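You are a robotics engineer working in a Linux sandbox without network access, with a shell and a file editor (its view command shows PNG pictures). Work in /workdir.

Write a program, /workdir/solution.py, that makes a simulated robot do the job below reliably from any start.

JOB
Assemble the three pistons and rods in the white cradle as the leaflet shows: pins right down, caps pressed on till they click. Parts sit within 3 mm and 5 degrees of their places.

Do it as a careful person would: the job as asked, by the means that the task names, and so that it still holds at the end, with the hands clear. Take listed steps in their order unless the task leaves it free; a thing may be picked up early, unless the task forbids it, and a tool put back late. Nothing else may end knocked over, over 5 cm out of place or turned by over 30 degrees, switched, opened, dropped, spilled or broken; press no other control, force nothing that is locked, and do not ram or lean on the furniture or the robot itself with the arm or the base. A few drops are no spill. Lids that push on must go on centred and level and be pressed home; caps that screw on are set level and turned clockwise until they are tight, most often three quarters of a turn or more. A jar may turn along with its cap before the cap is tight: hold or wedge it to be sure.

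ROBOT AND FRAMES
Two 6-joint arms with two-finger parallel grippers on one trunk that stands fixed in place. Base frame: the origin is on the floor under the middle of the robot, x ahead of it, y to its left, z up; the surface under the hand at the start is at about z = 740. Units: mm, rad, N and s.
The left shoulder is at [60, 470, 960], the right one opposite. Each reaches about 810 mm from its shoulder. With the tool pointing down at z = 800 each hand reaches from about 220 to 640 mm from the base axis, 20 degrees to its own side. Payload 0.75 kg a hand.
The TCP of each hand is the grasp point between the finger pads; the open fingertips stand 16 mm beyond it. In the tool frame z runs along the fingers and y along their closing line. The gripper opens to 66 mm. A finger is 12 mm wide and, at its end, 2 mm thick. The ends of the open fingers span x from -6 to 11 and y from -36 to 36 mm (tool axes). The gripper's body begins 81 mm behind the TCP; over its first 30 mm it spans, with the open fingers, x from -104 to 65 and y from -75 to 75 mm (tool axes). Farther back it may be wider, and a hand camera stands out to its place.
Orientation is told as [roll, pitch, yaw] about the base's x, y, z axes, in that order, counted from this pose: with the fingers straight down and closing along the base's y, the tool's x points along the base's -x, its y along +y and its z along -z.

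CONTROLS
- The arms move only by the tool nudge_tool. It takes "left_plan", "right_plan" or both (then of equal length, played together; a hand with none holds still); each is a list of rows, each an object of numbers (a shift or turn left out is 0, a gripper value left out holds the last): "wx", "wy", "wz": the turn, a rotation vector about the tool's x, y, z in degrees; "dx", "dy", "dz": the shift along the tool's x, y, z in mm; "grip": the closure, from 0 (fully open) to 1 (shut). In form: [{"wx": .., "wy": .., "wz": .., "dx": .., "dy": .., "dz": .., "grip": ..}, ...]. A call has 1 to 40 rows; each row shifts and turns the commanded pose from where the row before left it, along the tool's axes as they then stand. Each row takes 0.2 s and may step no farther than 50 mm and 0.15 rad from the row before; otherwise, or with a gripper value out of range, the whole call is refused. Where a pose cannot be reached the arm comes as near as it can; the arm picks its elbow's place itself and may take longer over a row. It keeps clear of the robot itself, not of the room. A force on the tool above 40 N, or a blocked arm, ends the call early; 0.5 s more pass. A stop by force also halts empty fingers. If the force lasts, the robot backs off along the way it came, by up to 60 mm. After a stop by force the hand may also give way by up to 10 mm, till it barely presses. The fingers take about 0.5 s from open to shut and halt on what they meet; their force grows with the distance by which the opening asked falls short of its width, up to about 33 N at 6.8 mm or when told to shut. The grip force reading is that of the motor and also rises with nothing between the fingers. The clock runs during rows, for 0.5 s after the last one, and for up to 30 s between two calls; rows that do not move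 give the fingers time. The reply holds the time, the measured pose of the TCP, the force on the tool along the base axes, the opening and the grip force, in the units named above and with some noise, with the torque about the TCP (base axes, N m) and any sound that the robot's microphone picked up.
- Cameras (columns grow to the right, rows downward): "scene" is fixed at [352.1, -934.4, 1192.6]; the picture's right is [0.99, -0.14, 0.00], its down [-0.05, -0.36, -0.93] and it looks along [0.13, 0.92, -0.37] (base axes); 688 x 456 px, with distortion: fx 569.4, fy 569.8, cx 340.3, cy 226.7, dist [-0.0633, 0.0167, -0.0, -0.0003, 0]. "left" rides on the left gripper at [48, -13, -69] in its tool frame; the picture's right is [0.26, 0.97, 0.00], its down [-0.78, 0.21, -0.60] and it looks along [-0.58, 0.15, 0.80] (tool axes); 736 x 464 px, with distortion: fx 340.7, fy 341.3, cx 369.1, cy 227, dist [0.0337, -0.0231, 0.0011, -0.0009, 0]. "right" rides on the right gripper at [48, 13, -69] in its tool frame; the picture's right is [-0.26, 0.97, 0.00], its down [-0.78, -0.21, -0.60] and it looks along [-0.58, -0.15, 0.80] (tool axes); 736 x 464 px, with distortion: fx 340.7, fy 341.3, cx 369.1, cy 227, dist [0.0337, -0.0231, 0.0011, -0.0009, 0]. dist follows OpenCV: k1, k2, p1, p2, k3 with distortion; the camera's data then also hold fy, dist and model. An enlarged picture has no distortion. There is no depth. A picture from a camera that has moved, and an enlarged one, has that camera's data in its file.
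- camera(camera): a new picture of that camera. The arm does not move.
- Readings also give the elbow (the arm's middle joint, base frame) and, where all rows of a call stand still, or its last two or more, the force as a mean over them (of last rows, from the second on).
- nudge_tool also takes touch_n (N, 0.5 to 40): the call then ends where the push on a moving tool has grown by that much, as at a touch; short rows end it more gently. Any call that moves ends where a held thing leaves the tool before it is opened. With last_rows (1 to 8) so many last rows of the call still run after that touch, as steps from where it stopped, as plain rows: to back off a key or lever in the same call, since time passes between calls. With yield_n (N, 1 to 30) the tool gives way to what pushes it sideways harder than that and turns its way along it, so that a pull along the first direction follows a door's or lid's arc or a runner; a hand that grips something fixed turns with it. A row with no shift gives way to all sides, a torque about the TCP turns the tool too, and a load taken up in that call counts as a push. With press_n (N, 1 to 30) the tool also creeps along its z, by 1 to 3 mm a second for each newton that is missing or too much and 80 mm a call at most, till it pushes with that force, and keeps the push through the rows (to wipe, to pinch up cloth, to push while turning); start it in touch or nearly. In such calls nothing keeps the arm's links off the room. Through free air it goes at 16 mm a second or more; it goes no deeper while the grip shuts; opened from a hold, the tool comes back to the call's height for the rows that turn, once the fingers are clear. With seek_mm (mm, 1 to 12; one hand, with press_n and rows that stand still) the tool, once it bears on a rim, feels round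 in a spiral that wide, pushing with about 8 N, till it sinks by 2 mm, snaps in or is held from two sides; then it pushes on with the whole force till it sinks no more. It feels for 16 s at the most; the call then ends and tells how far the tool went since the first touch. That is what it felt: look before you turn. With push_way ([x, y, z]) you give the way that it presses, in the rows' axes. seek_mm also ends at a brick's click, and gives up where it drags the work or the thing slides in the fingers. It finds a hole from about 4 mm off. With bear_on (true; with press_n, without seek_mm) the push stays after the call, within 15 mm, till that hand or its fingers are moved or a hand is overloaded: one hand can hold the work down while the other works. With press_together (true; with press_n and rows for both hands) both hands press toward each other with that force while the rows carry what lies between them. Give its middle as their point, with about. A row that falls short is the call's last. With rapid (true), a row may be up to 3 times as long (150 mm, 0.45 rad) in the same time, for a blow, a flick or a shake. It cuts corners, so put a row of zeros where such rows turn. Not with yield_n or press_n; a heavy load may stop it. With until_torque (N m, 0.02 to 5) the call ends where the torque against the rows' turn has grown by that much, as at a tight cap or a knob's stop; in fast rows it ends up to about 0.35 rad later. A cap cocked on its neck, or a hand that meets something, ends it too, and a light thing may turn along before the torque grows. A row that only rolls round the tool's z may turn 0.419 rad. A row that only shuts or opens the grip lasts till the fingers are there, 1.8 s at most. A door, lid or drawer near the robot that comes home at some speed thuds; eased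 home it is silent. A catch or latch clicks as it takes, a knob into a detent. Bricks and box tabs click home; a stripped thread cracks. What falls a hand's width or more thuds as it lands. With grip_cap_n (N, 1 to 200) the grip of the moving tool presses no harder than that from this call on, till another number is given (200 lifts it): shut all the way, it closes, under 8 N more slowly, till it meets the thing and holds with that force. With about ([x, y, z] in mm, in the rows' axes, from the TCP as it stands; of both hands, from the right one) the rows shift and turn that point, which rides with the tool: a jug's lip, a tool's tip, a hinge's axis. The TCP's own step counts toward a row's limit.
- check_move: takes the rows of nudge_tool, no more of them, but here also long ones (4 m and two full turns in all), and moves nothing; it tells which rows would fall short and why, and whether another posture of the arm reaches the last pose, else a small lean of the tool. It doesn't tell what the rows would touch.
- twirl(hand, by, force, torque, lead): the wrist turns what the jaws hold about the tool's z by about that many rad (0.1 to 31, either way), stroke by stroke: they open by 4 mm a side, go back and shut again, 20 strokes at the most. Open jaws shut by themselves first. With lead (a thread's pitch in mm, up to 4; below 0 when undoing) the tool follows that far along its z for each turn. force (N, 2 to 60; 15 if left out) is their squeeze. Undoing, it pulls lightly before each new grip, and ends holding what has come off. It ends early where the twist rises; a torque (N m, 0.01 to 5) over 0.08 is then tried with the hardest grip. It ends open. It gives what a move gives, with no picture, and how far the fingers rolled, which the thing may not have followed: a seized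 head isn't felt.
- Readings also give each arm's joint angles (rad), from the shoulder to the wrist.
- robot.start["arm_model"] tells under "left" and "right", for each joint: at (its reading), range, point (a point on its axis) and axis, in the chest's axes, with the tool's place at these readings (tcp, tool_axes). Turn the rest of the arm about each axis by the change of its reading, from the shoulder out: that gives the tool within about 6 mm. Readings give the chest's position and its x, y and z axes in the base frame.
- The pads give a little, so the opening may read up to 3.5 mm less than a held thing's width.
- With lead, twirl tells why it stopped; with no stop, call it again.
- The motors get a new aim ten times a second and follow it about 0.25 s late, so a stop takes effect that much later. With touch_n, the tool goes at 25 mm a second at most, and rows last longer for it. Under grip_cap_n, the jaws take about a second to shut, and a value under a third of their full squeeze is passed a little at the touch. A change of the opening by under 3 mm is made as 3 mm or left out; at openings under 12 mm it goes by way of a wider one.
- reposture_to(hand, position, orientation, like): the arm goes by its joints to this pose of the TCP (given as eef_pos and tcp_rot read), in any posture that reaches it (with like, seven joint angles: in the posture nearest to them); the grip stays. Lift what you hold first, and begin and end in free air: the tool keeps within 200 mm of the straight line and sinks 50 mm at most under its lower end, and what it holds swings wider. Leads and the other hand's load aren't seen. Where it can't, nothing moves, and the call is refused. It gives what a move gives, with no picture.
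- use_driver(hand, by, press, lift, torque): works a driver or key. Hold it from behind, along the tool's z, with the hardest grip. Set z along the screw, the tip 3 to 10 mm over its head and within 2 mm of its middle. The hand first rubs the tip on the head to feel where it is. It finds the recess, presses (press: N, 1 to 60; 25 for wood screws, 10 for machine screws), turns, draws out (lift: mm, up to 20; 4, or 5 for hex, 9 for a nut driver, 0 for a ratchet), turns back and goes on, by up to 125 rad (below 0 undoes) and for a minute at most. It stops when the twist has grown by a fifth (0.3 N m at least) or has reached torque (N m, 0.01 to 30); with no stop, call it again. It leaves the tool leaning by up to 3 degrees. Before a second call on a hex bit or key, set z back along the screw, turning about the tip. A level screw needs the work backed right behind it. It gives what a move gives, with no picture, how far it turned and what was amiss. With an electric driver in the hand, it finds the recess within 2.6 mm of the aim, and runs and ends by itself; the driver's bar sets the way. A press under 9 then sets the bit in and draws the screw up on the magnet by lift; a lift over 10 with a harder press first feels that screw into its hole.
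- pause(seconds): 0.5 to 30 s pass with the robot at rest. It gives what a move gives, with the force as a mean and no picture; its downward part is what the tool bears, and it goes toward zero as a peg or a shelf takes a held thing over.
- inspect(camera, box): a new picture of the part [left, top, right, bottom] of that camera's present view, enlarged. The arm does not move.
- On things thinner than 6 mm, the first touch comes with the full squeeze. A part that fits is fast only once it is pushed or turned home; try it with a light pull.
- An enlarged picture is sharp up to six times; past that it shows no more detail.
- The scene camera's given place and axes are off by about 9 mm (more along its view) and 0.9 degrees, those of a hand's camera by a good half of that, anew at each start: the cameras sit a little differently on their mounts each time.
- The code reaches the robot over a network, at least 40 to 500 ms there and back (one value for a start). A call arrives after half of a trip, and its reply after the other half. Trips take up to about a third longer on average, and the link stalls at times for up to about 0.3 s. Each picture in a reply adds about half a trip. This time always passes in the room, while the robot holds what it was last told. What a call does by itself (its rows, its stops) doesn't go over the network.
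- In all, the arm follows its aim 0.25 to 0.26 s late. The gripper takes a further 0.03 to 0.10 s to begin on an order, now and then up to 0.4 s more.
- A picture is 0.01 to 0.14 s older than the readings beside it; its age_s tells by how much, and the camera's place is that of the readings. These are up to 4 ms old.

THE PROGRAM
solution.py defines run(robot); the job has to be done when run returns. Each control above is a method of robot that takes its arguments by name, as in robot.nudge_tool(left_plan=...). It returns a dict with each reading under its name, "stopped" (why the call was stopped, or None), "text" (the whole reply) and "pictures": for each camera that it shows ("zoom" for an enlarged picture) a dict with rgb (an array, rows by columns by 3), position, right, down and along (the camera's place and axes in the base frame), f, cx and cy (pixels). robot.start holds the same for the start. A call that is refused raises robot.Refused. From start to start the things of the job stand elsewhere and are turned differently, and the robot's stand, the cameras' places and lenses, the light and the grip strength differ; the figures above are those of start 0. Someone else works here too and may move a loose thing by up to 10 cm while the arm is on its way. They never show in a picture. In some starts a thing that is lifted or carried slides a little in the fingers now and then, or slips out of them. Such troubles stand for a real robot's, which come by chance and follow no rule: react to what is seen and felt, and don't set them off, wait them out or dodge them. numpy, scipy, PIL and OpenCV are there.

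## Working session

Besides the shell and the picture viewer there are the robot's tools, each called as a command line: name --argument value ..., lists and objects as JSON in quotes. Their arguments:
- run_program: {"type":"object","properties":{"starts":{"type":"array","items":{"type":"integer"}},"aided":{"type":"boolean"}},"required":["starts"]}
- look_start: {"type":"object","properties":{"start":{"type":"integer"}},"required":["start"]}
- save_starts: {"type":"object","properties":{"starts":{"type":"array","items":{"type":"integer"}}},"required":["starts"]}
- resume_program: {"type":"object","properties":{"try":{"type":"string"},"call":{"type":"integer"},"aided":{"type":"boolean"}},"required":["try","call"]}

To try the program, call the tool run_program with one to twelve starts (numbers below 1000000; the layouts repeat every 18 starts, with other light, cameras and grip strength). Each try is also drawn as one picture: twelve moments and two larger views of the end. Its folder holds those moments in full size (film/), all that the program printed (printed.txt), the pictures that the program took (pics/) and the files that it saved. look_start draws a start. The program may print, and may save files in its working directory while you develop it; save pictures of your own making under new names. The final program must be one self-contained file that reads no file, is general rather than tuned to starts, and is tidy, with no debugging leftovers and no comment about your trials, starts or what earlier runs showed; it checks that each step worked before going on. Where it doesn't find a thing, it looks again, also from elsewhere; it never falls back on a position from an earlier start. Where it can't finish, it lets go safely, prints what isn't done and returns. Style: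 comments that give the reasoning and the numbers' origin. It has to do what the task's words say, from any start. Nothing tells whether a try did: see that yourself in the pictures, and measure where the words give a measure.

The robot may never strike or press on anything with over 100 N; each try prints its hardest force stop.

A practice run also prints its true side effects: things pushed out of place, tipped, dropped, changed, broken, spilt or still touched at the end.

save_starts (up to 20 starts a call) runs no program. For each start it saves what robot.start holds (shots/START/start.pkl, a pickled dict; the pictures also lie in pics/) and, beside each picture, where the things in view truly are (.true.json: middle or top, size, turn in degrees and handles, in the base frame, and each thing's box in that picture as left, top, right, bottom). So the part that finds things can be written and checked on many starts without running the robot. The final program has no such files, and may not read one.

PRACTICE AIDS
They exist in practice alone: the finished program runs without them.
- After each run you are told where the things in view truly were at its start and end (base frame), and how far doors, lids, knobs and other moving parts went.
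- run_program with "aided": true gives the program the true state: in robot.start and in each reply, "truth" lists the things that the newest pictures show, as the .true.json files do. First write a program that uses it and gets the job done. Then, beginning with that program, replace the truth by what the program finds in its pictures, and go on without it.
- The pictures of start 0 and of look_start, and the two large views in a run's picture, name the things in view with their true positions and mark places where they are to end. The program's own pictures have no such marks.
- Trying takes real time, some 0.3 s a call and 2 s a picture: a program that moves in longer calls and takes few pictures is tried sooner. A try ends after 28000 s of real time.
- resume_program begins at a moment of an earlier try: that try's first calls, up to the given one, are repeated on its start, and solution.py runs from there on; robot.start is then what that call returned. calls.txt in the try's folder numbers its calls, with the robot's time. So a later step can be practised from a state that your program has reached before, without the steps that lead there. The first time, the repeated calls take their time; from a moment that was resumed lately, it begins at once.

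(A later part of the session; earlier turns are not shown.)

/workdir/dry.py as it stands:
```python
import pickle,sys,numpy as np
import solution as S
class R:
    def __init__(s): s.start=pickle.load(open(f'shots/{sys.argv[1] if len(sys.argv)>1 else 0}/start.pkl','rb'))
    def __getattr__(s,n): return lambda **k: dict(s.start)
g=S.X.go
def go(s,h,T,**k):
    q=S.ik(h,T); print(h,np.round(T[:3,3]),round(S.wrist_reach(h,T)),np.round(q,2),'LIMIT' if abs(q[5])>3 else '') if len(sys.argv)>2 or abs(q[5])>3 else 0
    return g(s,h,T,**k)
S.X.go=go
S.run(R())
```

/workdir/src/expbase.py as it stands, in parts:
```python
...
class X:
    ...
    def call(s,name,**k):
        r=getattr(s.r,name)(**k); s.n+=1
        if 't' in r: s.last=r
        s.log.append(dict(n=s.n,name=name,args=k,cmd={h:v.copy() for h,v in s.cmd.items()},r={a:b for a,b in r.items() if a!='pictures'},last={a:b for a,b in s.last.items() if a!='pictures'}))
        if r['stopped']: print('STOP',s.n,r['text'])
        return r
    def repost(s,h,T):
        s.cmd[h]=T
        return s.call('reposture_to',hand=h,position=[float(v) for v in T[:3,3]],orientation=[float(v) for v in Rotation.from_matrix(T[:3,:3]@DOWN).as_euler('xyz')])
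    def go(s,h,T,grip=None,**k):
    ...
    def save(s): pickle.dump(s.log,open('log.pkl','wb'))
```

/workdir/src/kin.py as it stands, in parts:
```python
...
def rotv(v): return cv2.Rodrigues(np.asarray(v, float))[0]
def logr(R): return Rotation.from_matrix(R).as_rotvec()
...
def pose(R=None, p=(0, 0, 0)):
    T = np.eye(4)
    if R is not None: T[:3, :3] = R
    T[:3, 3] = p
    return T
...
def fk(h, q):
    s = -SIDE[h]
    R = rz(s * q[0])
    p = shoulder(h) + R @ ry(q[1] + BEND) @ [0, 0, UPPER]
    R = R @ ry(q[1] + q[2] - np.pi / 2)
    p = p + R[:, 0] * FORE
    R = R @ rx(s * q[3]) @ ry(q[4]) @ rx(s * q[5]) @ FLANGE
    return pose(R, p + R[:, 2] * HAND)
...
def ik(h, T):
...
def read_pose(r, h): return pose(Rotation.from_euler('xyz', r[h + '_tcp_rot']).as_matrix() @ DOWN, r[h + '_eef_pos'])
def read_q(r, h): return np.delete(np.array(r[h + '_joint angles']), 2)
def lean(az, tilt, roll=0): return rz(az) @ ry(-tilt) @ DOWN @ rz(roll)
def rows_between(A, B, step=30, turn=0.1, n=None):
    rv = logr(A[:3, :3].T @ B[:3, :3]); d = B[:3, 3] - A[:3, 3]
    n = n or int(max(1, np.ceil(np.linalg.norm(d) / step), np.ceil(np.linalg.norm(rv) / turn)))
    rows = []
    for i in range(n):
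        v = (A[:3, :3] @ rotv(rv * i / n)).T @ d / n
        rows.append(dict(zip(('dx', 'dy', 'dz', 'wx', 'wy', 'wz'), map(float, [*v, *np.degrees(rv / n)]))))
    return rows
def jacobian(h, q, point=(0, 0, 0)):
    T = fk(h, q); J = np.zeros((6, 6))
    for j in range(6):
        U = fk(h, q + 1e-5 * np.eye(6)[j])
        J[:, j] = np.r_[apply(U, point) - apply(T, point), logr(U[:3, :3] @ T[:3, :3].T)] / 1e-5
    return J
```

View /workdir/viz/m1.png

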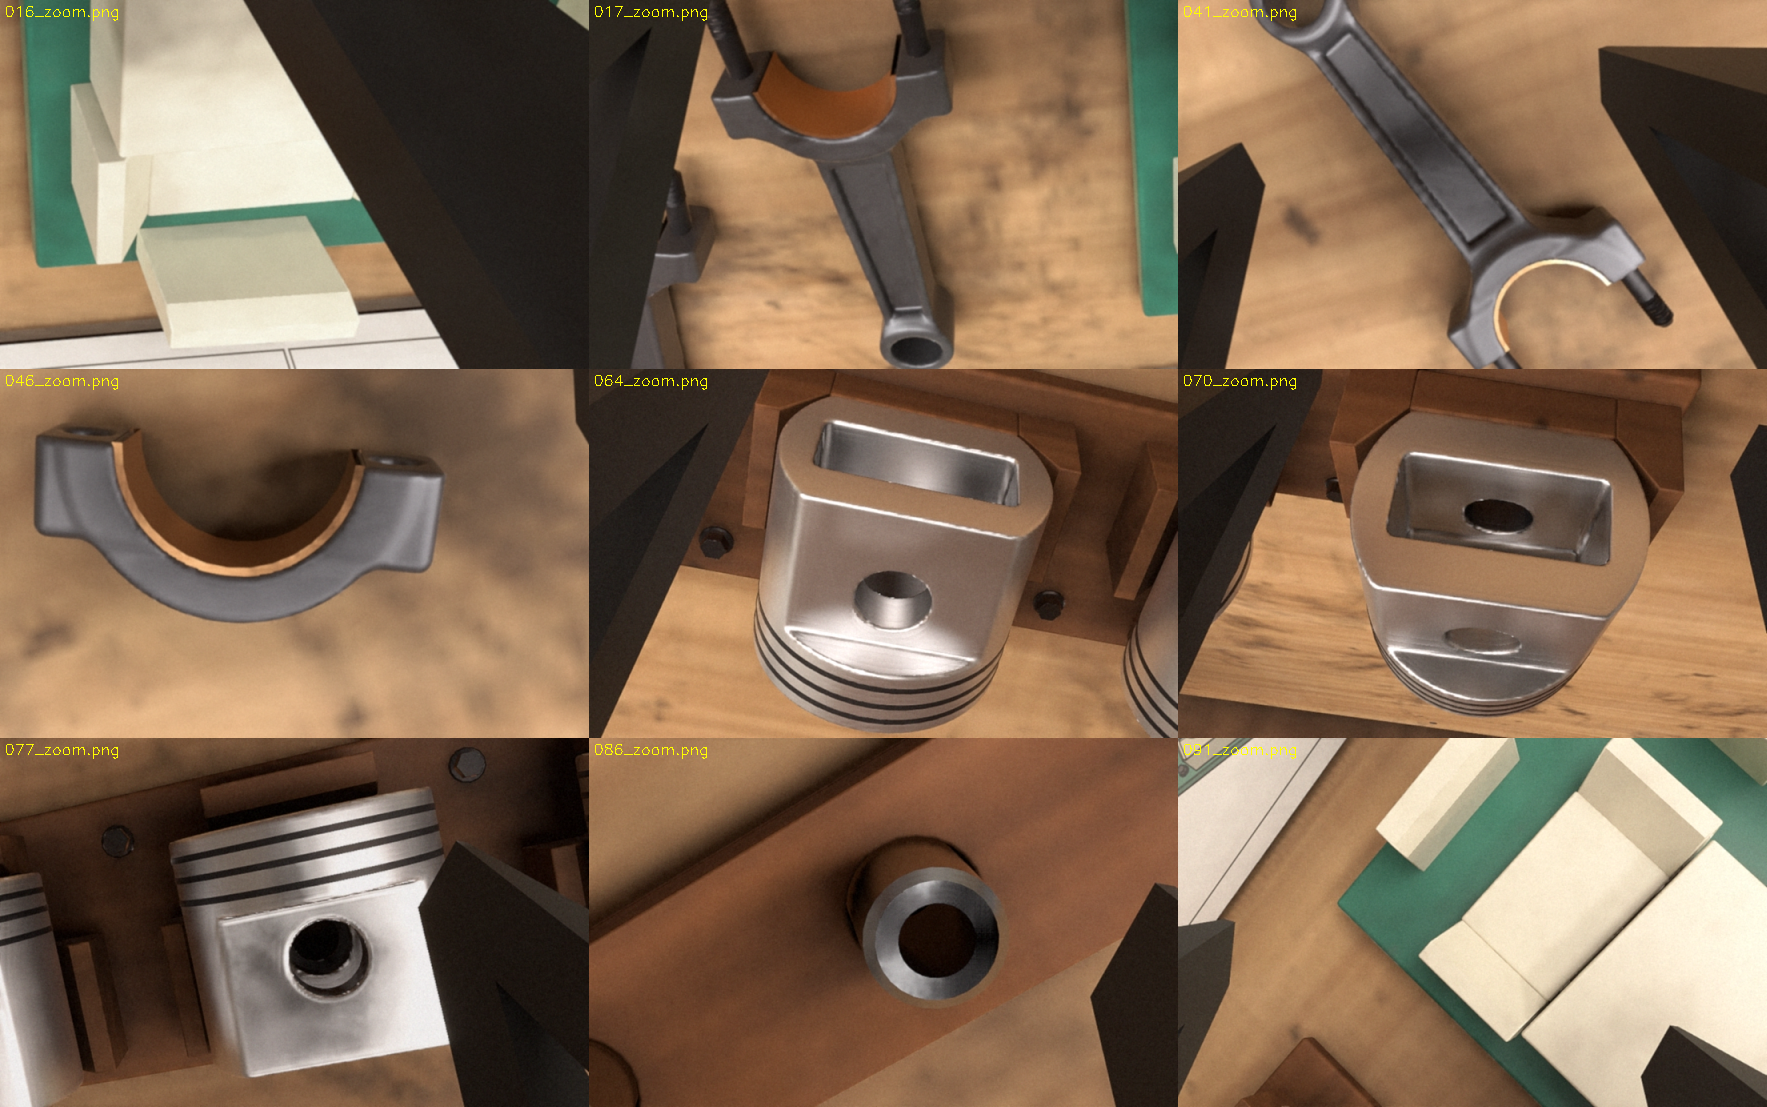

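View /workdir/viz/m2.png

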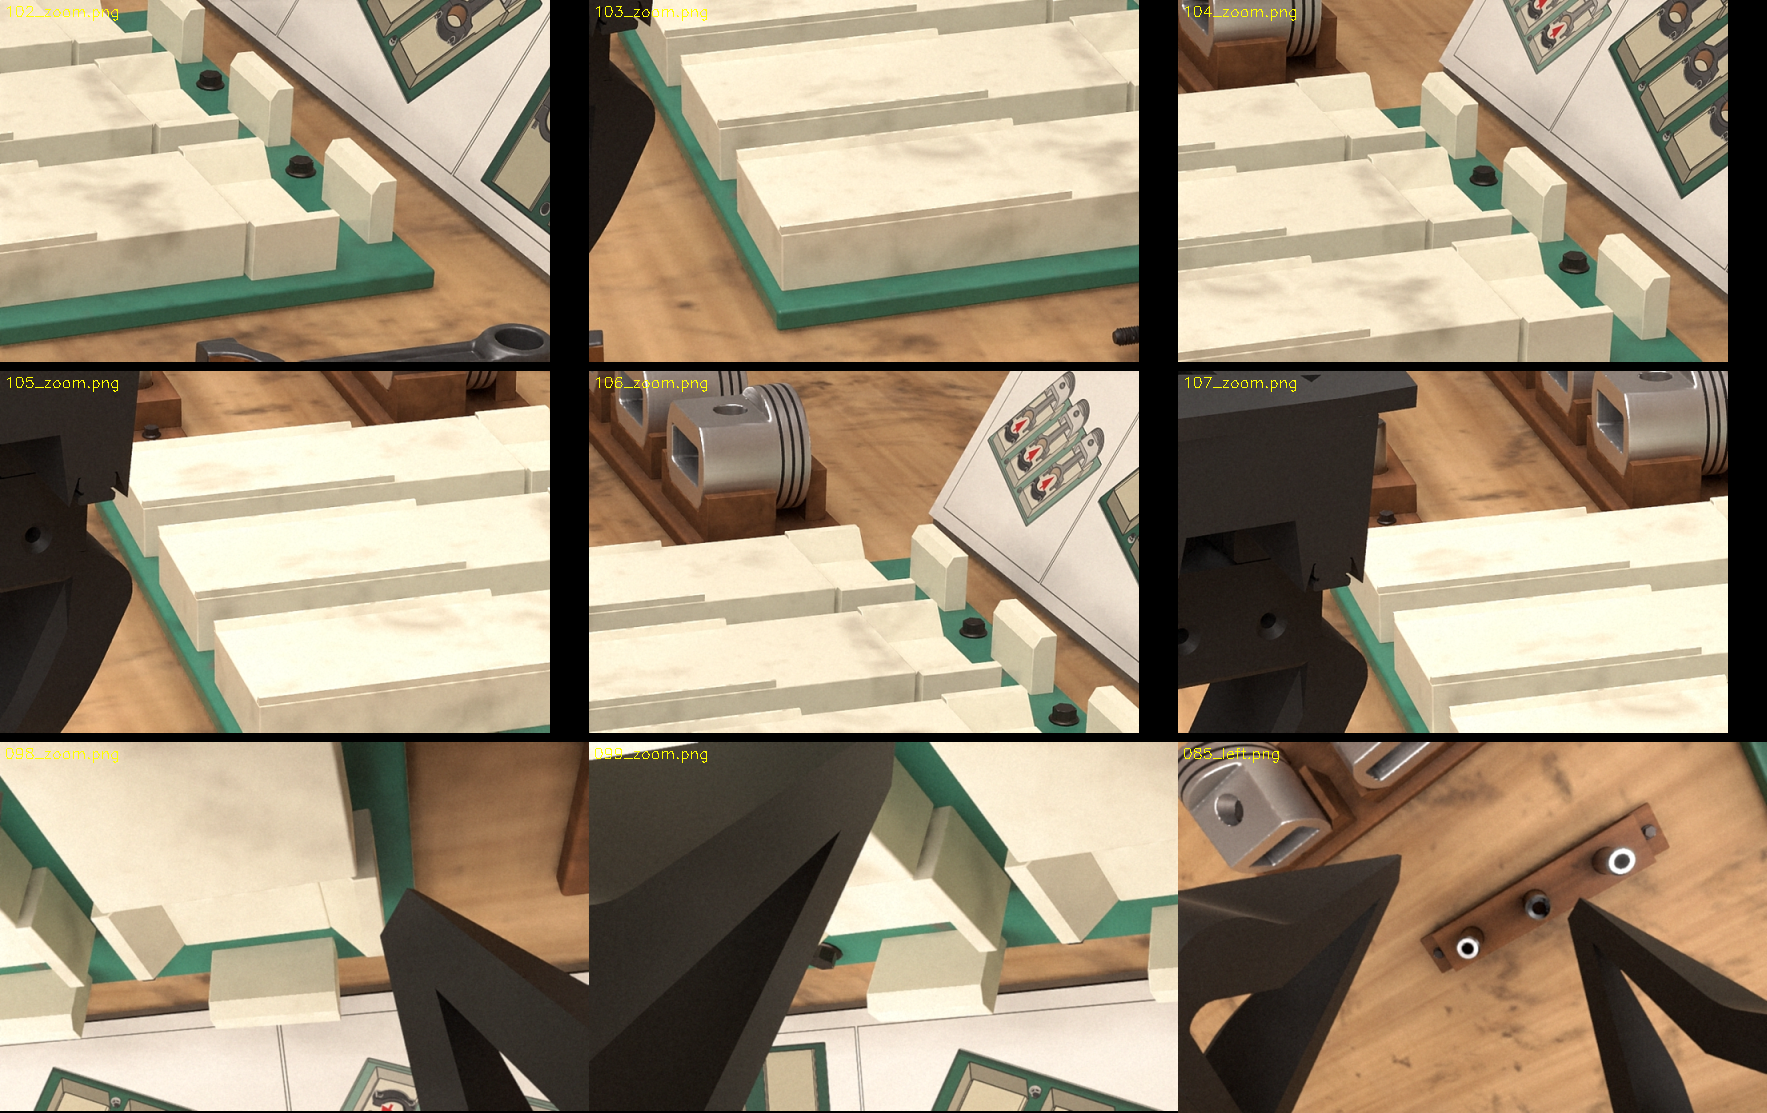

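```bash
cd /workdir && cat > exp.py <<'EOF'
def run(robot):
    x=X(robot)
    x.go('left',pose(lean(-0.5,0.0,0),[350,450,1000]))
    h='right'
    def jgo(q,n=1,**k):
        qa=ik(h,x.cmd[h]); P=[fk(h,qa+(q-qa)*i/n) for i in range(n+1)]
        x.cmd[h]=P[-1]
        return x.call('nudge_tool',right_plan=[rows_between(a,b,n=1)[0] for a,b in zip(P,P[1:])],**k)
    # fine steps on all joints together
    T=pose(lean(0.6,0.7,0),[560,-60,860]); x.go(h,T); q0=ik(h,T)
    for d in list(range(0,25,3))+list(range(24,-25,-3))+list(range(-24,25,3)):
        jgo(q0+d/1000*np.array([.6,1.5,1,1,1,1]))
    x.call('pause',seconds=3); x.call('pause',seconds=10)
    # contact
    T=pose(lean(0.9,0.35,0),[340,-20,800]); x.go(h,T,grip=1.0)
    for z in range(790,715,-6):
        T=T.copy(); T[2,3]=z; r=x.go(h,T); print(z,r['right_eef_pos'],r['right_ft_force'],r['right_torque'])
        if r['stopped'] or r['right_ft_force'][2]>25: break
    q0=ik(h,T)
    for j,a in ((0,15),(3,40),(4,20),(5,60)):
        for d in (.5,1,.5,0,-.5,-1,-.5,0):
            q=q0.copy(); q[j]+=a*d/1000; r=jgo(q); print(j,d,r['right_eef_pos'],r['right_ft_force'],r['right_torque'])
    T[2,3]=850; x.go(h,T)
    x.save()
EOF
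cat src/kin.py src/expbase.py exp.py > solution.py && python3 dry.py 0 | tail -2
```

```text
5 -0.5 [348.4, -39.2, 956.9] [-0.2, 1.3, -0.2] [-0.01, 0.03, 0.0]
5 0 [348.4, -39.2, 956.9] [-0.2, 1.3, -0.2] [-0.01, 0.03, 0.0]
```

run_program --starts '[0]'

```text
start 0: the program ran to its end; ended at 93 s after 90 calls; force stops 0; side effects: none; picture: runs/010_start0/film.png
truly, at the start (base frame, mm): piston middle [571.0, 422.0, 779.0], turned -83.0 degrees; connecting rod middle [641.0, -169.0, 748.0], turned -83.0 degrees; gudgeon pin middle [445.0, 344.0, 763.0], turned -83.0 degrees; piston middle [582.0, 332.0, 779.0], turned -83.0 degrees; connecting rod middle [696.0, -252.0, 748.0], turned -97.0 degrees; gudgeon pin middle [451.0, 296.0, 763.0], turned -83.0 degrees; piston middle [593.0, 243.0, 779.0], turned -83.0 degrees; connecting rod middle [640.0, -374.0, 748.0], turned -62.0 degrees; gudgeon pin middle [457.0, 249.0, 763.0], turned -83.0 degrees; big-end cap middle [388.0, -166.0, 748.0], turned -94.0 degrees; big-end cap middle [579.0, -249.0, 748.0], turned -90.0 degrees; big-end cap middle [518.0, -374.0, 748.0], turned -107.0 degrees
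truly, at the end (base frame, mm): piston middle [571.0, 422.0, 779.0], turned -83.0 degrees; connecting rod middle [641.0, -169.0, 748.0], turned -83.0 degrees; gudgeon pin middle [445.0, 344.0, 763.0], turned -83.0 degrees; piston middle [582.0, 332.0, 779.0], turned -83.0 degrees; connecting rod middle [696.0, -252.0, 748.0], turned -97.0 degrees; gudgeon pin middle [451.0, 296.0, 763.0], turned -83.0 degrees; piston middle [593.0, 243.0, 779.0], turned -83.0 degrees; connecting rod middle [640.0, -374.0, 748.0], turned -62.0 degrees; gudgeon pin middle [457.0, 249.0, 763.0], turned -83.0 degrees; big-end cap middle [388.0, -166.0, 748.0], turned -94.0 degrees; big-end cap middle [579.0, -249.0, 748.0], turned -90.0 degrees; big-end cap middle [518.0, -374.0, 748.0], turned -107.0 degrees
4, 0.05]
778 [339.6, -24.1, 772.9] [0.0, 0.3, 2.7] [-0.08, 0.03, 0.06]
772 [339.0, -24.1, 766.8] [0.7, 0.1, 2.5] [-0.06, 0.02, 0.03]
766 [339.5, -23.8, 763.1] [-0.3, -0.4, 7.2] [-0.19, 0.14, 0.02]
760 [339.6, -23.8, 763.0] [-2.7, -5.6, 14.2] [-0.42, 0.25, 0.05]
754 [339.6, -23.6, 762.9] [-7.4, -14.3, 26.3] [-0.71, 0.43, 0.06]
0 0.5 [339.6, -23.5, 762.9] [-8.8, -16.6, 26.4] [-0.43, 0.22, 0.03]
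0 1 [339.6, -23.5, 762.9] [-9.4, -18.3, 28.4] [-0.47, 0.32, -0.05]
0 0.5 [339.6, -23.5, 762.9] [-9.6, -15.3, 25.3] [-0.64, 0.29, 0.03]
0 0 [339.6, -23.6, 762.9] [-7.9, -14.5, 27.0] [-0.68, 0.34, 0.0]
0 -0.5 [339.6, -23.7, 762.8] [-11.5, -14.8, 25.1] [-0.55, 0.32, 0.08]
0 -1 [339.6, -23.8, 762.8] [-12.6, -17.9, 26.9] [-0.5, 0.33, 0.11]
0 -0.5 [339.6, -23.7, 762.8] [-11.4, -16.2, 26.8] [-0.72, 0.36, 0.09]
0 0 [339.6, -23.6, 762.8] [-9.1, -14.5, 27.5] [-0.74, 0.36, 0.03]
3 0.5 [339.9, -23.6, 762.8] [-8.1, -14.4, 29.8] [-0.88, 0.41, 0.08]
3 1 [340.1, -23.8, 763.0] [-7.8, -16.1, 29.3] [-0.79, 0.28, 0.19]
3 0.5 [339.9, -23.7, 763.0] [-7.4, -12.2, 26.4] [-0.76, 0.46, 0.01]
3 0 [339.8, -23.7, 762.9] [-8.7, -11.0, 28.2] [-0.78, 0.57, -0.2]
3 -0.5 [339.3, -23.3, 762.7] [-11.9, -16.3, 26.6] [-0.28, 0.31, -0.15]
3 -1 [338.9, -22.9, 762.7] [-11.7, -17.5, 27.0] [-0.33, 0.28, -0.05]
3 -0.5 [339.2, -23.1, 762.7] [-9.1, -12.7, 28.6] [-0.85, 0.42, -0.02]
3 0 [339.4, -23.1, 762.7] [-8.8, -14.4, 29.2] [-0.87, 0.36, 0.19]
4 0.5 [339.4, -23.3, 762.7] [-9.3, -15.5, 24.0] [-0.32, 0.15, 0.1]
4 1 [339.4, -23.3, 762.7] [-7.7, -12.8, 23.2] [-0.27, 0.12, 0.2]
4 0.5 [339.5, -23.3, 762.7] [-8.9, -12.6, 23.7] [-0.51, 0.33, -0.01]
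4 0 [339.5, -23.3, 762.7] [-9.2, -15.1, 25.7] [-0.61, 0.29, 0.05]
4 -0.5 [339.7, -23.3, 762.7] [-11.1, -16.6, 29.1] [-0.73, 0.37, -0.05]
4 -1 [339.8, -23.3, 762.6] [-12.7, -18.5, 32.2] [-0.9, 0.49, 0.06]
4 -0.5 [339.7, -23.1, 762.7] [-11.1, -16.4, 31.5] [-0.74, 0.42, 0.01]
4 0 [339.7, -23.1, 762.7] [-11.5, -19.6, 30.0] [-0.43, 0.25, 0.06]
5 0.5 [339.8, -23.2, 762.7] [-8.1, -15.0, 26.6] [-0.77, 0.34, 0.16]
5 1 [340.1, -23.3, 762.7] [-9.1, -16.1, 28.5] [-0.72, 0.44, 0.09]
5 0.5 [340.1, -23.2, 762.7] [-8.7, -11.0, 26.5] [-0.78, 0.51, -0.1]
5 0 [339.9, -23.1, 762.7] [-10.8, -15.9, 27.2] [-0.57, 0.32, -0.09]
5 -0.5 [339.7, -22.8, 762.8] [-9.2, -15.8, 27.0] [-0.64, 0.33, -0.08]
5 -1 [339.6, -22.5, 763.0] [-10.3, -15.5, 25.8] [-0.66, 0.36, -0.09]
5 -0.5 [339.7, -22.6, 762.9] [-9.6, -15.5, 27.2] [-0.59, 0.24, 0.17]
5 0 [340.0, -22.7, 762.9] [-10.7, -17.7, 26.1] [-0.41, 0.23, 0.11]
```

```bash
cd /workdir && cat > t10.py <<'EOF'
exec(open('src/kin.py').read())
np.set_printoptions(precision=1,suppress=True,linewidth=170)
L=pickle.load(open('runs/010_start0/log.pkl','rb'))
h='right'
def st(e):
    r=e['last']; q=ik(h,read_pose(r,h)); c=ik(h,e['cmd'][h])
    tau=jacobian(h,q).T@np.r_[np.array(r[h+'_ft_force'])/1000,r[h+'_torque']]
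    return c,q,read_q(r,h),tau
c0,q0,j0,_=st(L[3])
for e in L[3:49]:
    c,q,j,t=st(e); print(e['n'],(c-c0)*1000,(q-c0)*1000,(j-c0)*1000, np.round(t,2).tolist())
C=[st(e) for e in L[-33:-1]]
for j,(a,b) in {0:(0,8),3:(8,16),4:(16,24),5:(24,32)}.items():
    d=np.array([(q-c)[j] for c,q,_,t in C[a:b]]); t=np.array([t[j] for c,q,_,t in C[a:b]]); print(j,np.polyfit(d,t,1),d*1000,t.round(2).tolist())
for e in L[-39:-33]:
    c,q,j,t=st(e); print((q-c)*1000,t.round(2).tolist())
EOF
python3 t10.py
```

```text
4 [0. 0. 0. 0. 0. 0.] [ 7.4  8.9  1.  -3.5  9.8 11.9] [ 7.7  9.7 -0.7 -1.6 12.4  9. ] [0.08, -1.33, -0.94, 0.02, -0.27, 0.04]
5 [-0.  0. -0.  0.  0. -0.] [6.9 9.4 1.1 2.7 8.5 2.9] [ 7.7  9.7 -0.7  0.4 10.4  4. ] [0.52, -1.47, -0.82, 0.07, -0.22, 0.04]
6 [1.8 4.5 3.  3.  3.  3. ] [ 7.9 11.   9.9 -3.2  2.6  8.9] [ 7.7  9.7 10.3  0.4  2.4  5. ] [0.13, -2.11, -1.59, 0.01, -0.56, 0.04]
7 [3.6 9.  6.  6.  6.  6. ] [ 7.3 14.1 16.4 -1.6  2.9  8.5] [ 7.7 14.7 15.3 -1.6  5.4  9. ] [0.6, -1.84, -1.51, -0.12, -0.55, -0.16]
8 [ 5.4 13.5  9.   9.   9.   9. ] [ 8.  17.8 20.5 -8.7  5.  24.8] [ 7.7 18.7 19.3 -4.6  7.4 19. ] [-0.95, -2.02, -1.47, -0.2, -0.46, -0.02]
9 [ 7.2 18.  12.  12.  12.  12. ] [ 8.  27.4 20.2  1.4 10.8 21.9] [ 7.7 26.7 19.3  3.4 12.4 18. ] [0.03, -0.94, 0.25, -0.02, 0.28, -0.0]
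10 [ 9.  22.5 15.  15.  15.  15. ] [ 7.4 33.4 18.5 13.  19.5 15.5] [ 7.7 32.7 19.3 10.4 19.4 18. ] [-0.19, -0.82, 0.19, -0.06, 0.27, -0.02]
11 [10.8 27.  18.  18.  18.  18. ] [ 7.8 37.1 21.2 16.3 22.8 17.5] [ 7.7 37.7 20.3 16.4 23.4 18. ] [-0.13, -1.56, -0.57, -0.13, -0.11, -0.08]
12 [12.6 31.5 21.  21.  21.  21. ] [ 8.2 40.4 24.2 15.4 23.7 20.8] [ 7.7 40.7 24.3 17.4 24.4 18. ] [-0.27, -1.9, -1.41, -0.22, -0.52, -0.13]
13 [14.4 36.  24.  24.  24.  24. ] [ 9.6 41.9 35.3 16.1 23.1 25.7] [ 8.7 40.7 34.3 17.4 24.4 21. ] [-0.75, -2.16, -1.76, -0.27, -0.58, -0.1]
14 [14.4 36.  24.  24.  24.  24. ] [10.1 42.6 35.3 17.7 22.1 23.1] [ 8.7 42.7 34.3 17.4 23.4 21. ] [-0.46, -1.29, -0.83, -0.21, -0.19, -0.1]
15 [12.6 31.5 21.  21.  21.  21. ] [ 9.3 42.7 35.5 13.2 24.5 26.5] [ 8.7 42.7 34.3 12.4 26.4 26. ] [-0.66, -0.44, -0.03, -0.12, 0.13, -0.02]
16 [10.8 27.  18.  18.  18.  18. ] [ 9.2 42.  33.  19.  25.  18.4] [ 8.7 42.7 33.3 17.4 26.4 18. ] [-1.34, 0.93, 2.7, 0.02, 1.56, 0.13]
17 [ 9.  22.5 15.  15.  15.  15. ] [10.  42.2 30.8 16.1 13.1 16.5] [ 8.7 42.7 29.3 19.4 16.4 12. ] [0.04, 0.64, 0.89, 0.09, 0.48, 0.06]
18 [ 7.2 18.  12.  12.  12.  12. ] [ 9.7 42.2 29.9 12.8 13.3 14.3] [ 8.7 42.7 29.3 14.4 14.4 12. ] [0.48, 1.17, 0.95, 0.19, 0.39, 0.08]
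19 [ 5.4 13.5  9.   9.   9.   9. ] [ 9.7 42.3 27.  12.  17.3 14.7] [ 8.7 40.7 27.3 14.4 17.4 11. ] [0.39, 1.82, 1.77, 0.22, 0.68, 0.1]
20 [3.6 9.  6.  6.  6.  6. ] [ 9.  42.  28.5 -4.1  3.5 13.2] [ 8.7 40.7 27.3 -4.6  5.4 14. ] [0.68, 0.96, -0.8, 0.02, -0.62, -0.06]
21 [1.8 4.5 3.  3.  3.  3. ] [ 9.  41.4 27.8 -8.8  5.3 15. ] [ 8.7 40.7 26.3 -4.6  7.4 11. ] [0.25, 2.88, 1.57, 0.12, 0.47, 0.05]
22 [-0.  0. -0.  0.  0. -0.] [ 7.5 37.2 23.  -4.7 -1.4  3.9] [ 7.7 37.7 22.3 -4.6  0.4  4. ] [-0.09, 2.12, 0.51, 0.03, -0.0, 0.01]
23 [-1.8 -4.5 -3.  -3.  -3.  -3. ] [ 3.7 35.6 15.6 -2.9  0.4  4.2] [ 3.7 35.7 15.3 -1.6  0.4  4. ] [0.46, 3.43, 2.27, 0.13, 0.73, 0.01]
24 [-3.6 -9.  -6.  -6.  -6.  -6. ] [  4.   32.2   8.8 -12.4   0.3   4.5] [ 3.7 32.7  8.3 -8.6  2.4  0. ] [-0.15, 3.4, 2.03, 0.2, 0.58, 0.13]
25 [ -5.4 -13.5  -9.   -9.   -9.   -9. ] [ 0.2 24.9  6.2 -9.6 -7.4 -3. ] [ 0.7 25.7  6.3 -8.6 -6.6 -5. ] [0.56, 2.31, 0.44, 0.1, -0.08, 0.02]
26 [ -7.2 -18.  -12.  -12.  -12.  -12. ] [ -0.4  21.    7.9 -15.8 -11.8  -5.6] [  0.7  21.7   6.3 -15.6 -10.6  -7. ] [-0.12, 1.68, 0.66, 0.08, 0.16, 0.07]
27 [ -9.  -22.5 -15.  -15.  -15.  -15. ] [ -3.   12.9   2.6 -16.6 -19.7 -10.4] [ -3.3  12.7   3.3 -15.6 -18.6 -12. ] [0.63, 1.37, -1.03, 0.11, -0.83, 0.05]
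28 [-10.8 -27.  -18.  -18.  -18.  -18. ] [ -5.6  12.1   1.9 -15.4 -15.4 -16. ] [ -6.3  11.7   1.3 -13.6 -13.6 -19. ] [0.34, 2.88, 1.73, 0.24, 0.47, 0.13]
29 [-12.6 -31.5 -21.  -21.  -21.  -21. ] [ -5.9   9.3  -5.9 -19.5 -10.4 -16.2] [ -6.3   9.7  -5.7 -17.6 -10.6 -19. ] [0.65, 2.91, 1.7, 0.31, 0.41, 0.15]
30 [-14.4 -36.  -24.  -24.  -24.  -24. ] [ -7.9   4.   -8.3 -23.5 -18.8 -17.8] [ -8.3   4.7  -8.7 -18.6 -17.6 -23. ] [0.18, 2.49, 0.64, 0.06, 0.01, 0.02]
31 [-14.4 -36.  -24.  -24.  -24.  -24. ] [ -9.    4.9  -9.9 -19.7 -18.3 -20.7] [-10.3   4.7  -8.7 -17.6 -18.6 -24. ] [0.93, 2.71, 0.85, 0.17, 0.06, 0.05]
32 [-12.6 -31.5 -21.  -21.  -21.  -21. ] [ -9.3   3.9  -7.4 -19.7 -26.1 -22. ] [-10.3   4.7  -8.7 -17.6 -22.6 -26. ] [0.65, 2.36, 0.53, 0.14, -0.18, 0.06]
33 [-10.8 -27.  -18.  -18.  -18.  -18. ] [ -8.9   5.1 -11.  -34.5 -16.1  -5.6] [-10.3   4.7 -10.7 -32.6 -17.6  -9. ] [-0.5, 0.12, -1.03, -0.14, -0.6, -0.06]
34 [ -9.  -22.5 -15.  -15.  -15.  -15. ] [ -9.9   4.7  -9.5 -20.4 -19.4 -15.3] [-10.3   4.7 -10.7 -22.6 -17.6 -14. ] [-0.41, -0.38, -1.92, -0.1, -1.09, -0.02]
35 [ -7.2 -18.  -12.  -12.  -12.  -12. ] [ -9.6   5.7  -8.2  -6.2 -11.5 -19.2] [-10.3   4.7  -7.7  -8.6 -10.6 -17. ] [-0.27, -0.44, -1.01, 0.04, -0.55, 0.09]
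36 [ -5.4 -13.5  -9.   -9.   -9.   -9. ] [ -9.4   5.4  -8.   -4.3  -7.4 -18.6] [ -8.3   4.7  -7.7  -6.6  -6.6 -17. ] [-0.0, -0.94, -0.71, -0.11, -0.28, -0.07]
37 [-3.6 -9.  -6.  -6.  -6.  -6. ] [ -9.7   5.8   1.4  -3.2 -12.3 -17.7] [ -8.3   5.7   1.3  -4.6 -11.6 -17. ] [0.0, -1.94, -1.96, -0.21, -0.78, -0.15]
38 [-1.8 -4.5 -3.  -3.  -3.  -3. ] [ -8.7   4.9   3.6  -4.7  -5.3 -12.6] [ -8.3   5.7   1.3  -1.6  -3.6 -17. ] [-0.05, -1.21, -0.97, -0.18, -0.42, -0.12]
39 [-0.  0. -0.  0.  0. -0.] [ -7.2  12.5   1.4   2.2   1.9 -11.3] [ -6.3  11.7   1.3   3.4   2.4 -12. ] [-0.15, -1.07, -0.35, -0.09, -0.05, -0.06]
40 [1.8 4.5 3.  3.  3.  3. ] [-6.3 16.   4.9  5.8  4.8 -3.3] [-6.3 16.7  1.3  9.4  9.4 -7. ] [-0.35, -1.64, -0.95, -0.15, -0.3, -0.07]
41 [3.6 9.  6.  6.  6.  6. ] [-3.5 18.9 10.4  5.8  5.5  3.4] [-3.3 18.7  8.3  7.4  9.4  0. ] [-0.09, -1.96, -1.13, -0.03, -0.38, 0.0]
42 [ 5.4 13.5  9.   9.   9.   9. ] [-0.9 21.2 15.9  7.8  7.5  6.7] [ 0.7 21.7 15.3  7.4  9.4  7. ] [-0.51, -2.07, -1.5, -0.15, -0.53, -0.05]
43 [ 7.2 18.  12.  12.  12.  12. ] [ 1.1 26.2 21.3  6.6  6.2 10. ] [ 1.7 26.7 20.3  5.4  7.4 11. ] [-0.86, -2.07, -1.78, -0.3, -0.65, -0.12]
44 [ 9.  22.5 15.  15.  15.  15. ] [ 1.4 31.5 25.   4.3  7.7 13.1] [ 1.7 32.7 24.3  5.4 10.4 11. ] [-0.47, -1.09, -0.37, -0.2, -0.05, -0.12]
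45 [10.8 27.  18.  18.  18.  18. ] [ 2.4 39.7 24.  22.2 23.8 13.2] [ 1.7 39.7 26.3 24.4 23.4  9. ] [-0.18, -0.74, 1.02, -0.0, 0.73, 0.01]
46 [12.6 31.5 21.  21.  21.  21. ] [ 6.9 40.8 25.4 22.5 21.1 20.9] [ 7.7 40.7 24.3 23.4 21.4 19. ] [-0.66, -1.48, -0.44, -0.13, 0.04, -0.03]
47 [14.4 36.  24.  24.  24.  24. ] [ 8.5 46.8 26.6 20.  21.2 26.7] [ 7.7 46.7 27.3 23.4 23.4 23. ] [-0.16, -1.37, -1.08, -0.24, -0.45, -0.17]
48 [14.4 36.  24.  24.  24.  24. ] [ 8.5 47.  26.6 19.9 21.  26.8] [ 7.7 46.7 27.3 23.4 23.4 23. ] [-0.14, -1.44, -1.06, -0.21, -0.42, -0.16]
49 [14.4 36.  24.  24.  24.  24. ] [ 8.5 47.  26.6 19.9 21.  26.8] [ 7.7 46.7 27.3 23.4 23.4 23. ] [-0.62, -1.69, -1.11, -0.3, -0.38, -0.16]
0 [65.6  0.2] [ -9.  -16.5  -9.5  -2.1   5.3  12.6   5.5  -2. ] [-0.68, -0.97, 0.04, -0.53, 1.07, 0.73, 0.65, 0.04]
3 [31.4  0. ] [-13.  -16.5  -5.3   6.3   6.4   1.1   1.9  -8.7] [-0.28, -0.49, -0.09, 0.26, 0.3, 0.12, -0.04, -0.32]
4 [35.6  1.5] [13.9  4.2 14.3 24.3 33.6 41.  32.2 22.1] [2.17, 1.57, 1.93, 2.31, 2.65, 3.08, 2.48, 2.79]
5 [ 8.5 -0.1] [ -6.7   3.2  12.4  10.3   8.2   5.2 -22.7 -13.1] [-0.23, -0.13, 0.06, 0.05, 0.03, 0.04, -0.22, -0.13]
[-3.6  5.4  5.5 -3.9 -2.5  3.2] [-0.68, -1.46, -0.58, -0.2, -0.05, -0.05]
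[-3.   6.1  6.3 -1.9  1.   4.2] [0.14, -1.38, -0.8, -0.06, -0.14, -0.07]
[-2.2  6.3  5.8 -0.3  3.2  1.5] [-0.25, -1.34, -0.84, -0.1, -0.18, -0.04]
[-3.   1.9  5.1  1.6  6.  -3. ] [0.04, -3.46, -1.65, -0.04, -0.14, -0.02]
[ -2.8 -11.3   6.3   1.8  17.1  -1.7] [-0.31, -5.77, -1.2, -0.15, 0.74, -0.07]
[ -1.8 -24.    6.2  -0.6  30.4   0.8] [-0.63, -9.85, -0.51, -0.22, 2.16, -0.1]
```

```bash
cd /workdir && cat > exp.py <<'EOF'
def run(robot):
    np.set_printoptions(precision=1,suppress=True,linewidth=170)
    x=X(robot)
    x.go('left',pose(lean(-0.5,0.0,0),[350,450,1000]))
    h='right'
    def rep(tag,f,n=14):
        E=[]
        for i in range(n):
            t0=x.last['t']; r=f(i); A=read_pose(r,h); E.append(np.r_[A[:3,3]-x.cmd[h][:3,3],logr(A[:3,:3]@x.cmd[h][:3,:3].T)*1000,(ik(h,A)-ik(h,x.cmd[h]))*1000])
        E=np.array(E); print(tag,round(r['t']-t0,1),'mean',E[2:].mean(0),'sd',E[2:].std(0))
    for T in (pose(lean(0.6,0.8,0),[600,-60,860]),pose(lean(0.6,0.2,0),[450,-100,860])):
        x.go(h,T)
        rep('zero1',lambda i:x.call('nudge_tool',right_plan=[{}]))
        rep('zero6',lambda i:x.call('nudge_tool',right_plan=[{}]*6))
        rep('tiny',lambda i:x.call('nudge_tool',right_plan=[dict(dz=0.01)]))
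        rep('other',lambda i:x.call('nudge_tool',left_plan=[dict(dz=0.01)]),8)
        rep('repost',lambda i:x.repost(h,T))
        rep('touch',lambda i:x.call('nudge_tool',right_plan=[dict(dz=0.01)],touch_n=30),10)
        rep('grip',lambda i:x.call('nudge_tool',right_plan=[dict(grip=0.5*(i%2))]),10)
    x.save()
EOF
cat src/kin.py src/expbase.py exp.py > solution.py && python3 dry.py 0 | tail -1
```

```text
grip 0.0 mean [-101.6   60.8   96.9  -83.5  201.4 -590.5  208.8    9.2 -362.2   41.7  573.3  780.3] sd [0. 0. 0. 0. 0. 0. 0. 0. 0. 0. 0. 0.]
```

run_program --starts '[0]'

```text
start 0: the program ran to its end; ended at 180 s after 173 calls; force stops 0; side effects: none; picture: runs/011_start0/film.png
truly, at the start (base frame, mm): piston middle [571.0, 422.0, 779.0], turned -83.0 degrees; connecting rod middle [641.0, -169.0, 748.0], turned -83.0 degrees; gudgeon pin middle [445.0, 344.0, 763.0], turned -83.0 degrees; piston middle [582.0, 332.0, 779.0], turned -83.0 degrees; connecting rod middle [696.0, -252.0, 748.0], turned -97.0 degrees; gudgeon pin middle [451.0, 296.0, 763.0], turned -83.0 degrees; piston middle [593.0, 243.0, 779.0], turned -83.0 degrees; connecting rod middle [640.0, -374.0, 748.0], turned -62.0 degrees; gudgeon pin middle [457.0, 249.0, 763.0], turned -83.0 degrees; big-end cap middle [388.0, -166.0, 748.0], turned -94.0 degrees; big-end cap middle [579.0, -249.0, 748.0], turned -90.0 degrees; big-end cap middle [518.0, -374.0, 748.0], turned -107.0 degrees
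truly, at the end (base frame, mm): piston middle [571.0, 422.0, 779.0], turned -83.0 degrees; connecting rod middle [641.0, -169.0, 748.0], turned -83.0 degrees; gudgeon pin middle [445.0, 344.0, 763.0], turned -83.0 degrees; piston middle [582.0, 332.0, 779.0], turned -83.0 degrees; connecting rod middle [696.0, -252.0, 748.0], turned -97.0 degrees; gudgeon pin middle [451.0, 296.0, 763.0], turned -83.0 degrees; piston middle [593.0, 243.0, 779.0], turned -83.0 degrees; connecting rod middle [640.0, -374.0, 748.0], turned -62.0 degrees; gudgeon pin middle [457.0, 249.0, 763.0], turned -83.0 degrees; big-end cap middle [388.0, -166.0, 748.0], turned -94.0 degrees; big-end cap middle [579.0, -249.0, 748.0], turned -90.0 degrees; big-end cap middle [518.0, -374.0, 748.0], turned -107.0 degrees; leaflet middle [811.0, 43.0, 873.0], turned -81.0 degrees
zero1 0.8 mean [-4.4  0.1 -8.1 -9.  15.7 -1.6  5.   5.8  8.9 -6.7  3.8 12.6] sd [0.  0.  0.  0.  0.  0.  0.  0.1 0.2 0.1 0.1 0.1]
zero6 1.9 mean [-4.5  0.1 -8.2 -9.  15.7 -1.6  5.1  5.7  9.4 -7.1  3.3 13. ] sd [0. 0. 0. 0. 0. 0. 0. 0. 0. 0. 0. 0.]
tiny 0.8 mean [-4.5  0.1 -8.3 -9.  15.7 -1.6  5.1  5.8  9.5 -7.1  3.2 13.1] sd [0.  0.  0.  0.  0.  0.  0.  0.1 0.  0.  0.1 0. ]
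other 0.8 mean [-4.5  0.1 -8.3 -9.  15.7 -1.6  5.1  5.9  9.5 -7.2  3.1 13.1] sd [0. 0. 0. 0. 0. 0. 0. 0. 0. 0. 0. 0.]
repost 0.8 mean [ -4.9  -0.4 -11.4 -13.   16.5  -1.4   5.5   9.7  11.8 -13.9   0.4  17.9] sd [0. 0. 0. 0. 0. 0. 0. 0. 0. 0. 0. 0.]
touch 0.8 mean [ -4.9  -0.4 -11.4 -13.   16.5  -1.4   5.5   9.7  11.8 -13.9   0.4  17.9] sd [0. 0. 0. 0. 0. 0. 0. 0. 0. 0. 0. 0.]
grip 1.1 mean [ -5.6   0.  -12.2 -12.5  21.4   3.8   4.6  11.   10.4   6.1   3.1  -2.9] sd [0.4 0.4 0.7 3.3 1.9 2.1 0.9 0.2 1.1 8.6 2.7 8.7]
zero1 0.8 mean [ -0.2  -3.2 -18.4 -24.9  24.1   0.7  -3.9  39.   -8.6  -0.2   4.1  -4.8] sd [0. 0. 0. 0. 0. 0. 0. 0. 0. 0. 0. 0.]
zero6 1.8 mean [ -0.2  -3.2 -18.4 -24.9  24.1   0.7  -3.9  39.   -8.7  -0.2   4.2  -4.8] sd [0.  0.  0.  0.  0.  0.  0.  0.1 0.  0.  0.1 0. ]
tiny 0.8 mean [ -0.3  -3.2 -18.3 -24.9  24.1   0.7  -3.8  38.7  -8.3  -0.2   4.2  -4.7] sd [0. 0. 0. 0. 0. 0. 0. 0. 0. 0. 0. 0.]
other 0.9 mean [ -0.3  -3.2 -18.3 -24.9  24.1   0.7  -3.8  38.7  -8.3  -0.2   4.2  -4.7] sd [0. 0. 0. 0. 0. 0. 0. 0. 0. 0. 0. 0.]
repost 0.8 mean [ -2.   -4.8 -19.4 -27.2  27.4   0.7  -4.   34.9   2.1   0.6   1.4  -5.1] sd [0.  0.  0.  0.  0.  0.  0.1 0.1 0.2 0.  0.1 0.1]
touch 0.8 mean [ -2.1  -4.8 -19.4 -27.2  27.4   0.7  -3.9  34.8   2.4   0.5   1.3  -4.9] sd [0. 0. 0. 0. 0. 0. 0. 0. 0. 0. 0. 0.]
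grip 1.0 mean [ -2.4  -5.4 -19.8 -28.4  27.8  -3.4  -3.7  34.1   4.9  -1.1   0.8   0.1] sd [0.3 0.5 0.1 2.4 2.2 1.2 0.3 0.7 1.6 3.  2.5 1.7]
```

```bash
cd /workdir && cat > exp.py <<'EOF'
def run(robot):
    x=X(robot)
    x.go('left',pose(lean(-0.5,0.0,0),[350,450,1000]))
    h='right'
    T=pose(lean(0.6,0.7,0),[560,-60,860]); x.go(h,T)
    for i in range(3): x.call('nudge_tool',right_plan=[{}])
    for key,v,n in (('dz',0.1,20),('dz',0.5,20),('dy',0.5,20),('wz',0.06,20),('wx',0.06,20),('dz',-2,12)):
        for i in range(n):
            d=np.zeros(6); d[('dx','dy','dz','wx','wy','wz').index(key)]=v
            x.cmd[h]=x.cmd[h]@pose(rotv(np.radians(d[3:])),d[:3])
            x.call('nudge_tool',right_plan=[{key:v}])
    q=ik(h,x.cmd[h])
    for i in range(20):
        q=q+np.array([.6,1.5,1,1,1,1])*.003; x.repost(h,fk(h,q))
    x.save()
EOF
cat src/kin.py src/expbase.py exp.py > solution.py && python3 dry.py 0 | tail -1
cat > t10.py <<'EOF'
exec(open('src/kin.py').read())
import sys
from PIL import Image
L=pickle.load(open(sys.argv[1]+'/log.pkl','rb'))[3:]
h='right'
C=np.array([ik(h,e['cmd'][h]) for e in L]); Q=np.array([ik(h,read_pose(e['last'],h)) for e in L]); Jr=np.array([read_q(e['last'],h) for e in L])
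im=np.full((900,1400,3),255,np.uint8)
for j in range(6):
    lo=min(C[:,j].min(),Q[:,j].min()); hi=max(C[:,j].max(),Q[:,j].max())
    for A,col in ((C,(0,0,0)),(Q,(0,0,255)),(Jr,(255,0,0))):
        P=np.c_[j%2*700+10+np.arange(len(A))*680/len(A),j//2*300+290-(A[:,j]-lo)/(hi-lo)*280].astype(np.int32)
        cv2.polylines(im,[P],False,col,1)
    cv2.putText(im,f'q{j+1} span {1000*(hi-lo):.0f}',(j%2*700+20,j//2*300+20),0,.6,(0,0,0))
cv2.imwrite('viz/m1.png',im)
EOF
```

```text
(no output)
```

run_program --starts '[0]'

```text
start 0: the program ran to its end; ended at 119 s after 139 calls; force stops 0; side effects: none; picture: runs/012_start0/film.png
truly, at the start (base frame, mm): piston middle [571.0, 422.0, 779.0], turned -83.0 degrees; connecting rod middle [641.0, -169.0, 748.0], turned -83.0 degrees; gudgeon pin middle [445.0, 344.0, 763.0], turned -83.0 degrees; piston middle [582.0, 332.0, 779.0], turned -83.0 degrees; connecting rod middle [696.0, -252.0, 748.0], turned -97.0 degrees; gudgeon pin middle [451.0, 296.0, 763.0], turned -83.0 degrees; piston middle [593.0, 243.0, 779.0], turned -83.0 degrees; connecting rod middle [640.0, -374.0, 748.0], turned -62.0 degrees; gudgeon pin middle [457.0, 249.0, 763.0], turned -83.0 degrees; big-end cap middle [388.0, -166.0, 748.0], turned -94.0 degrees; big-end cap middle [579.0, -249.0, 748.0], turned -90.0 degrees; big-end cap middle [518.0, -374.0, 748.0], turned -107.0 degrees
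truly, at the end (base frame, mm): piston middle [571.0, 422.0, 779.0], turned -83.0 degrees; connecting rod middle [641.0, -169.0, 748.0], turned -83.0 degrees; gudgeon pin middle [445.0, 344.0, 763.0], turned -83.0 degrees; piston middle [582.0, 332.0, 779.0], turned -83.0 degrees; connecting rod middle [696.0, -252.0, 748.0], turned -97.0 degrees; gudgeon pin middle [451.0, 296.0, 763.0], turned -83.0 degrees; piston middle [593.0, 243.0, 779.0], turned -83.0 degrees; connecting rod middle [640.0, -374.0, 748.0], turned -62.0 degrees; gudgeon pin middle [457.0, 249.0, 763.0], turned -83.0 degrees; big-end cap middle [388.0, -166.0, 748.0], turned -94.0 degrees; big-end cap middle [579.0, -249.0, 748.0], turned -90.0 degrees; big-end cap middle [518.0, -374.0, 748.0], turned -107.0 degrees; leaflet middle [811.0, 43.0, 873.0], turned -81.0 degrees
```

```bash
cd /workdir && python3 t10.py runs/012_start0
```

```text
(no output)
```

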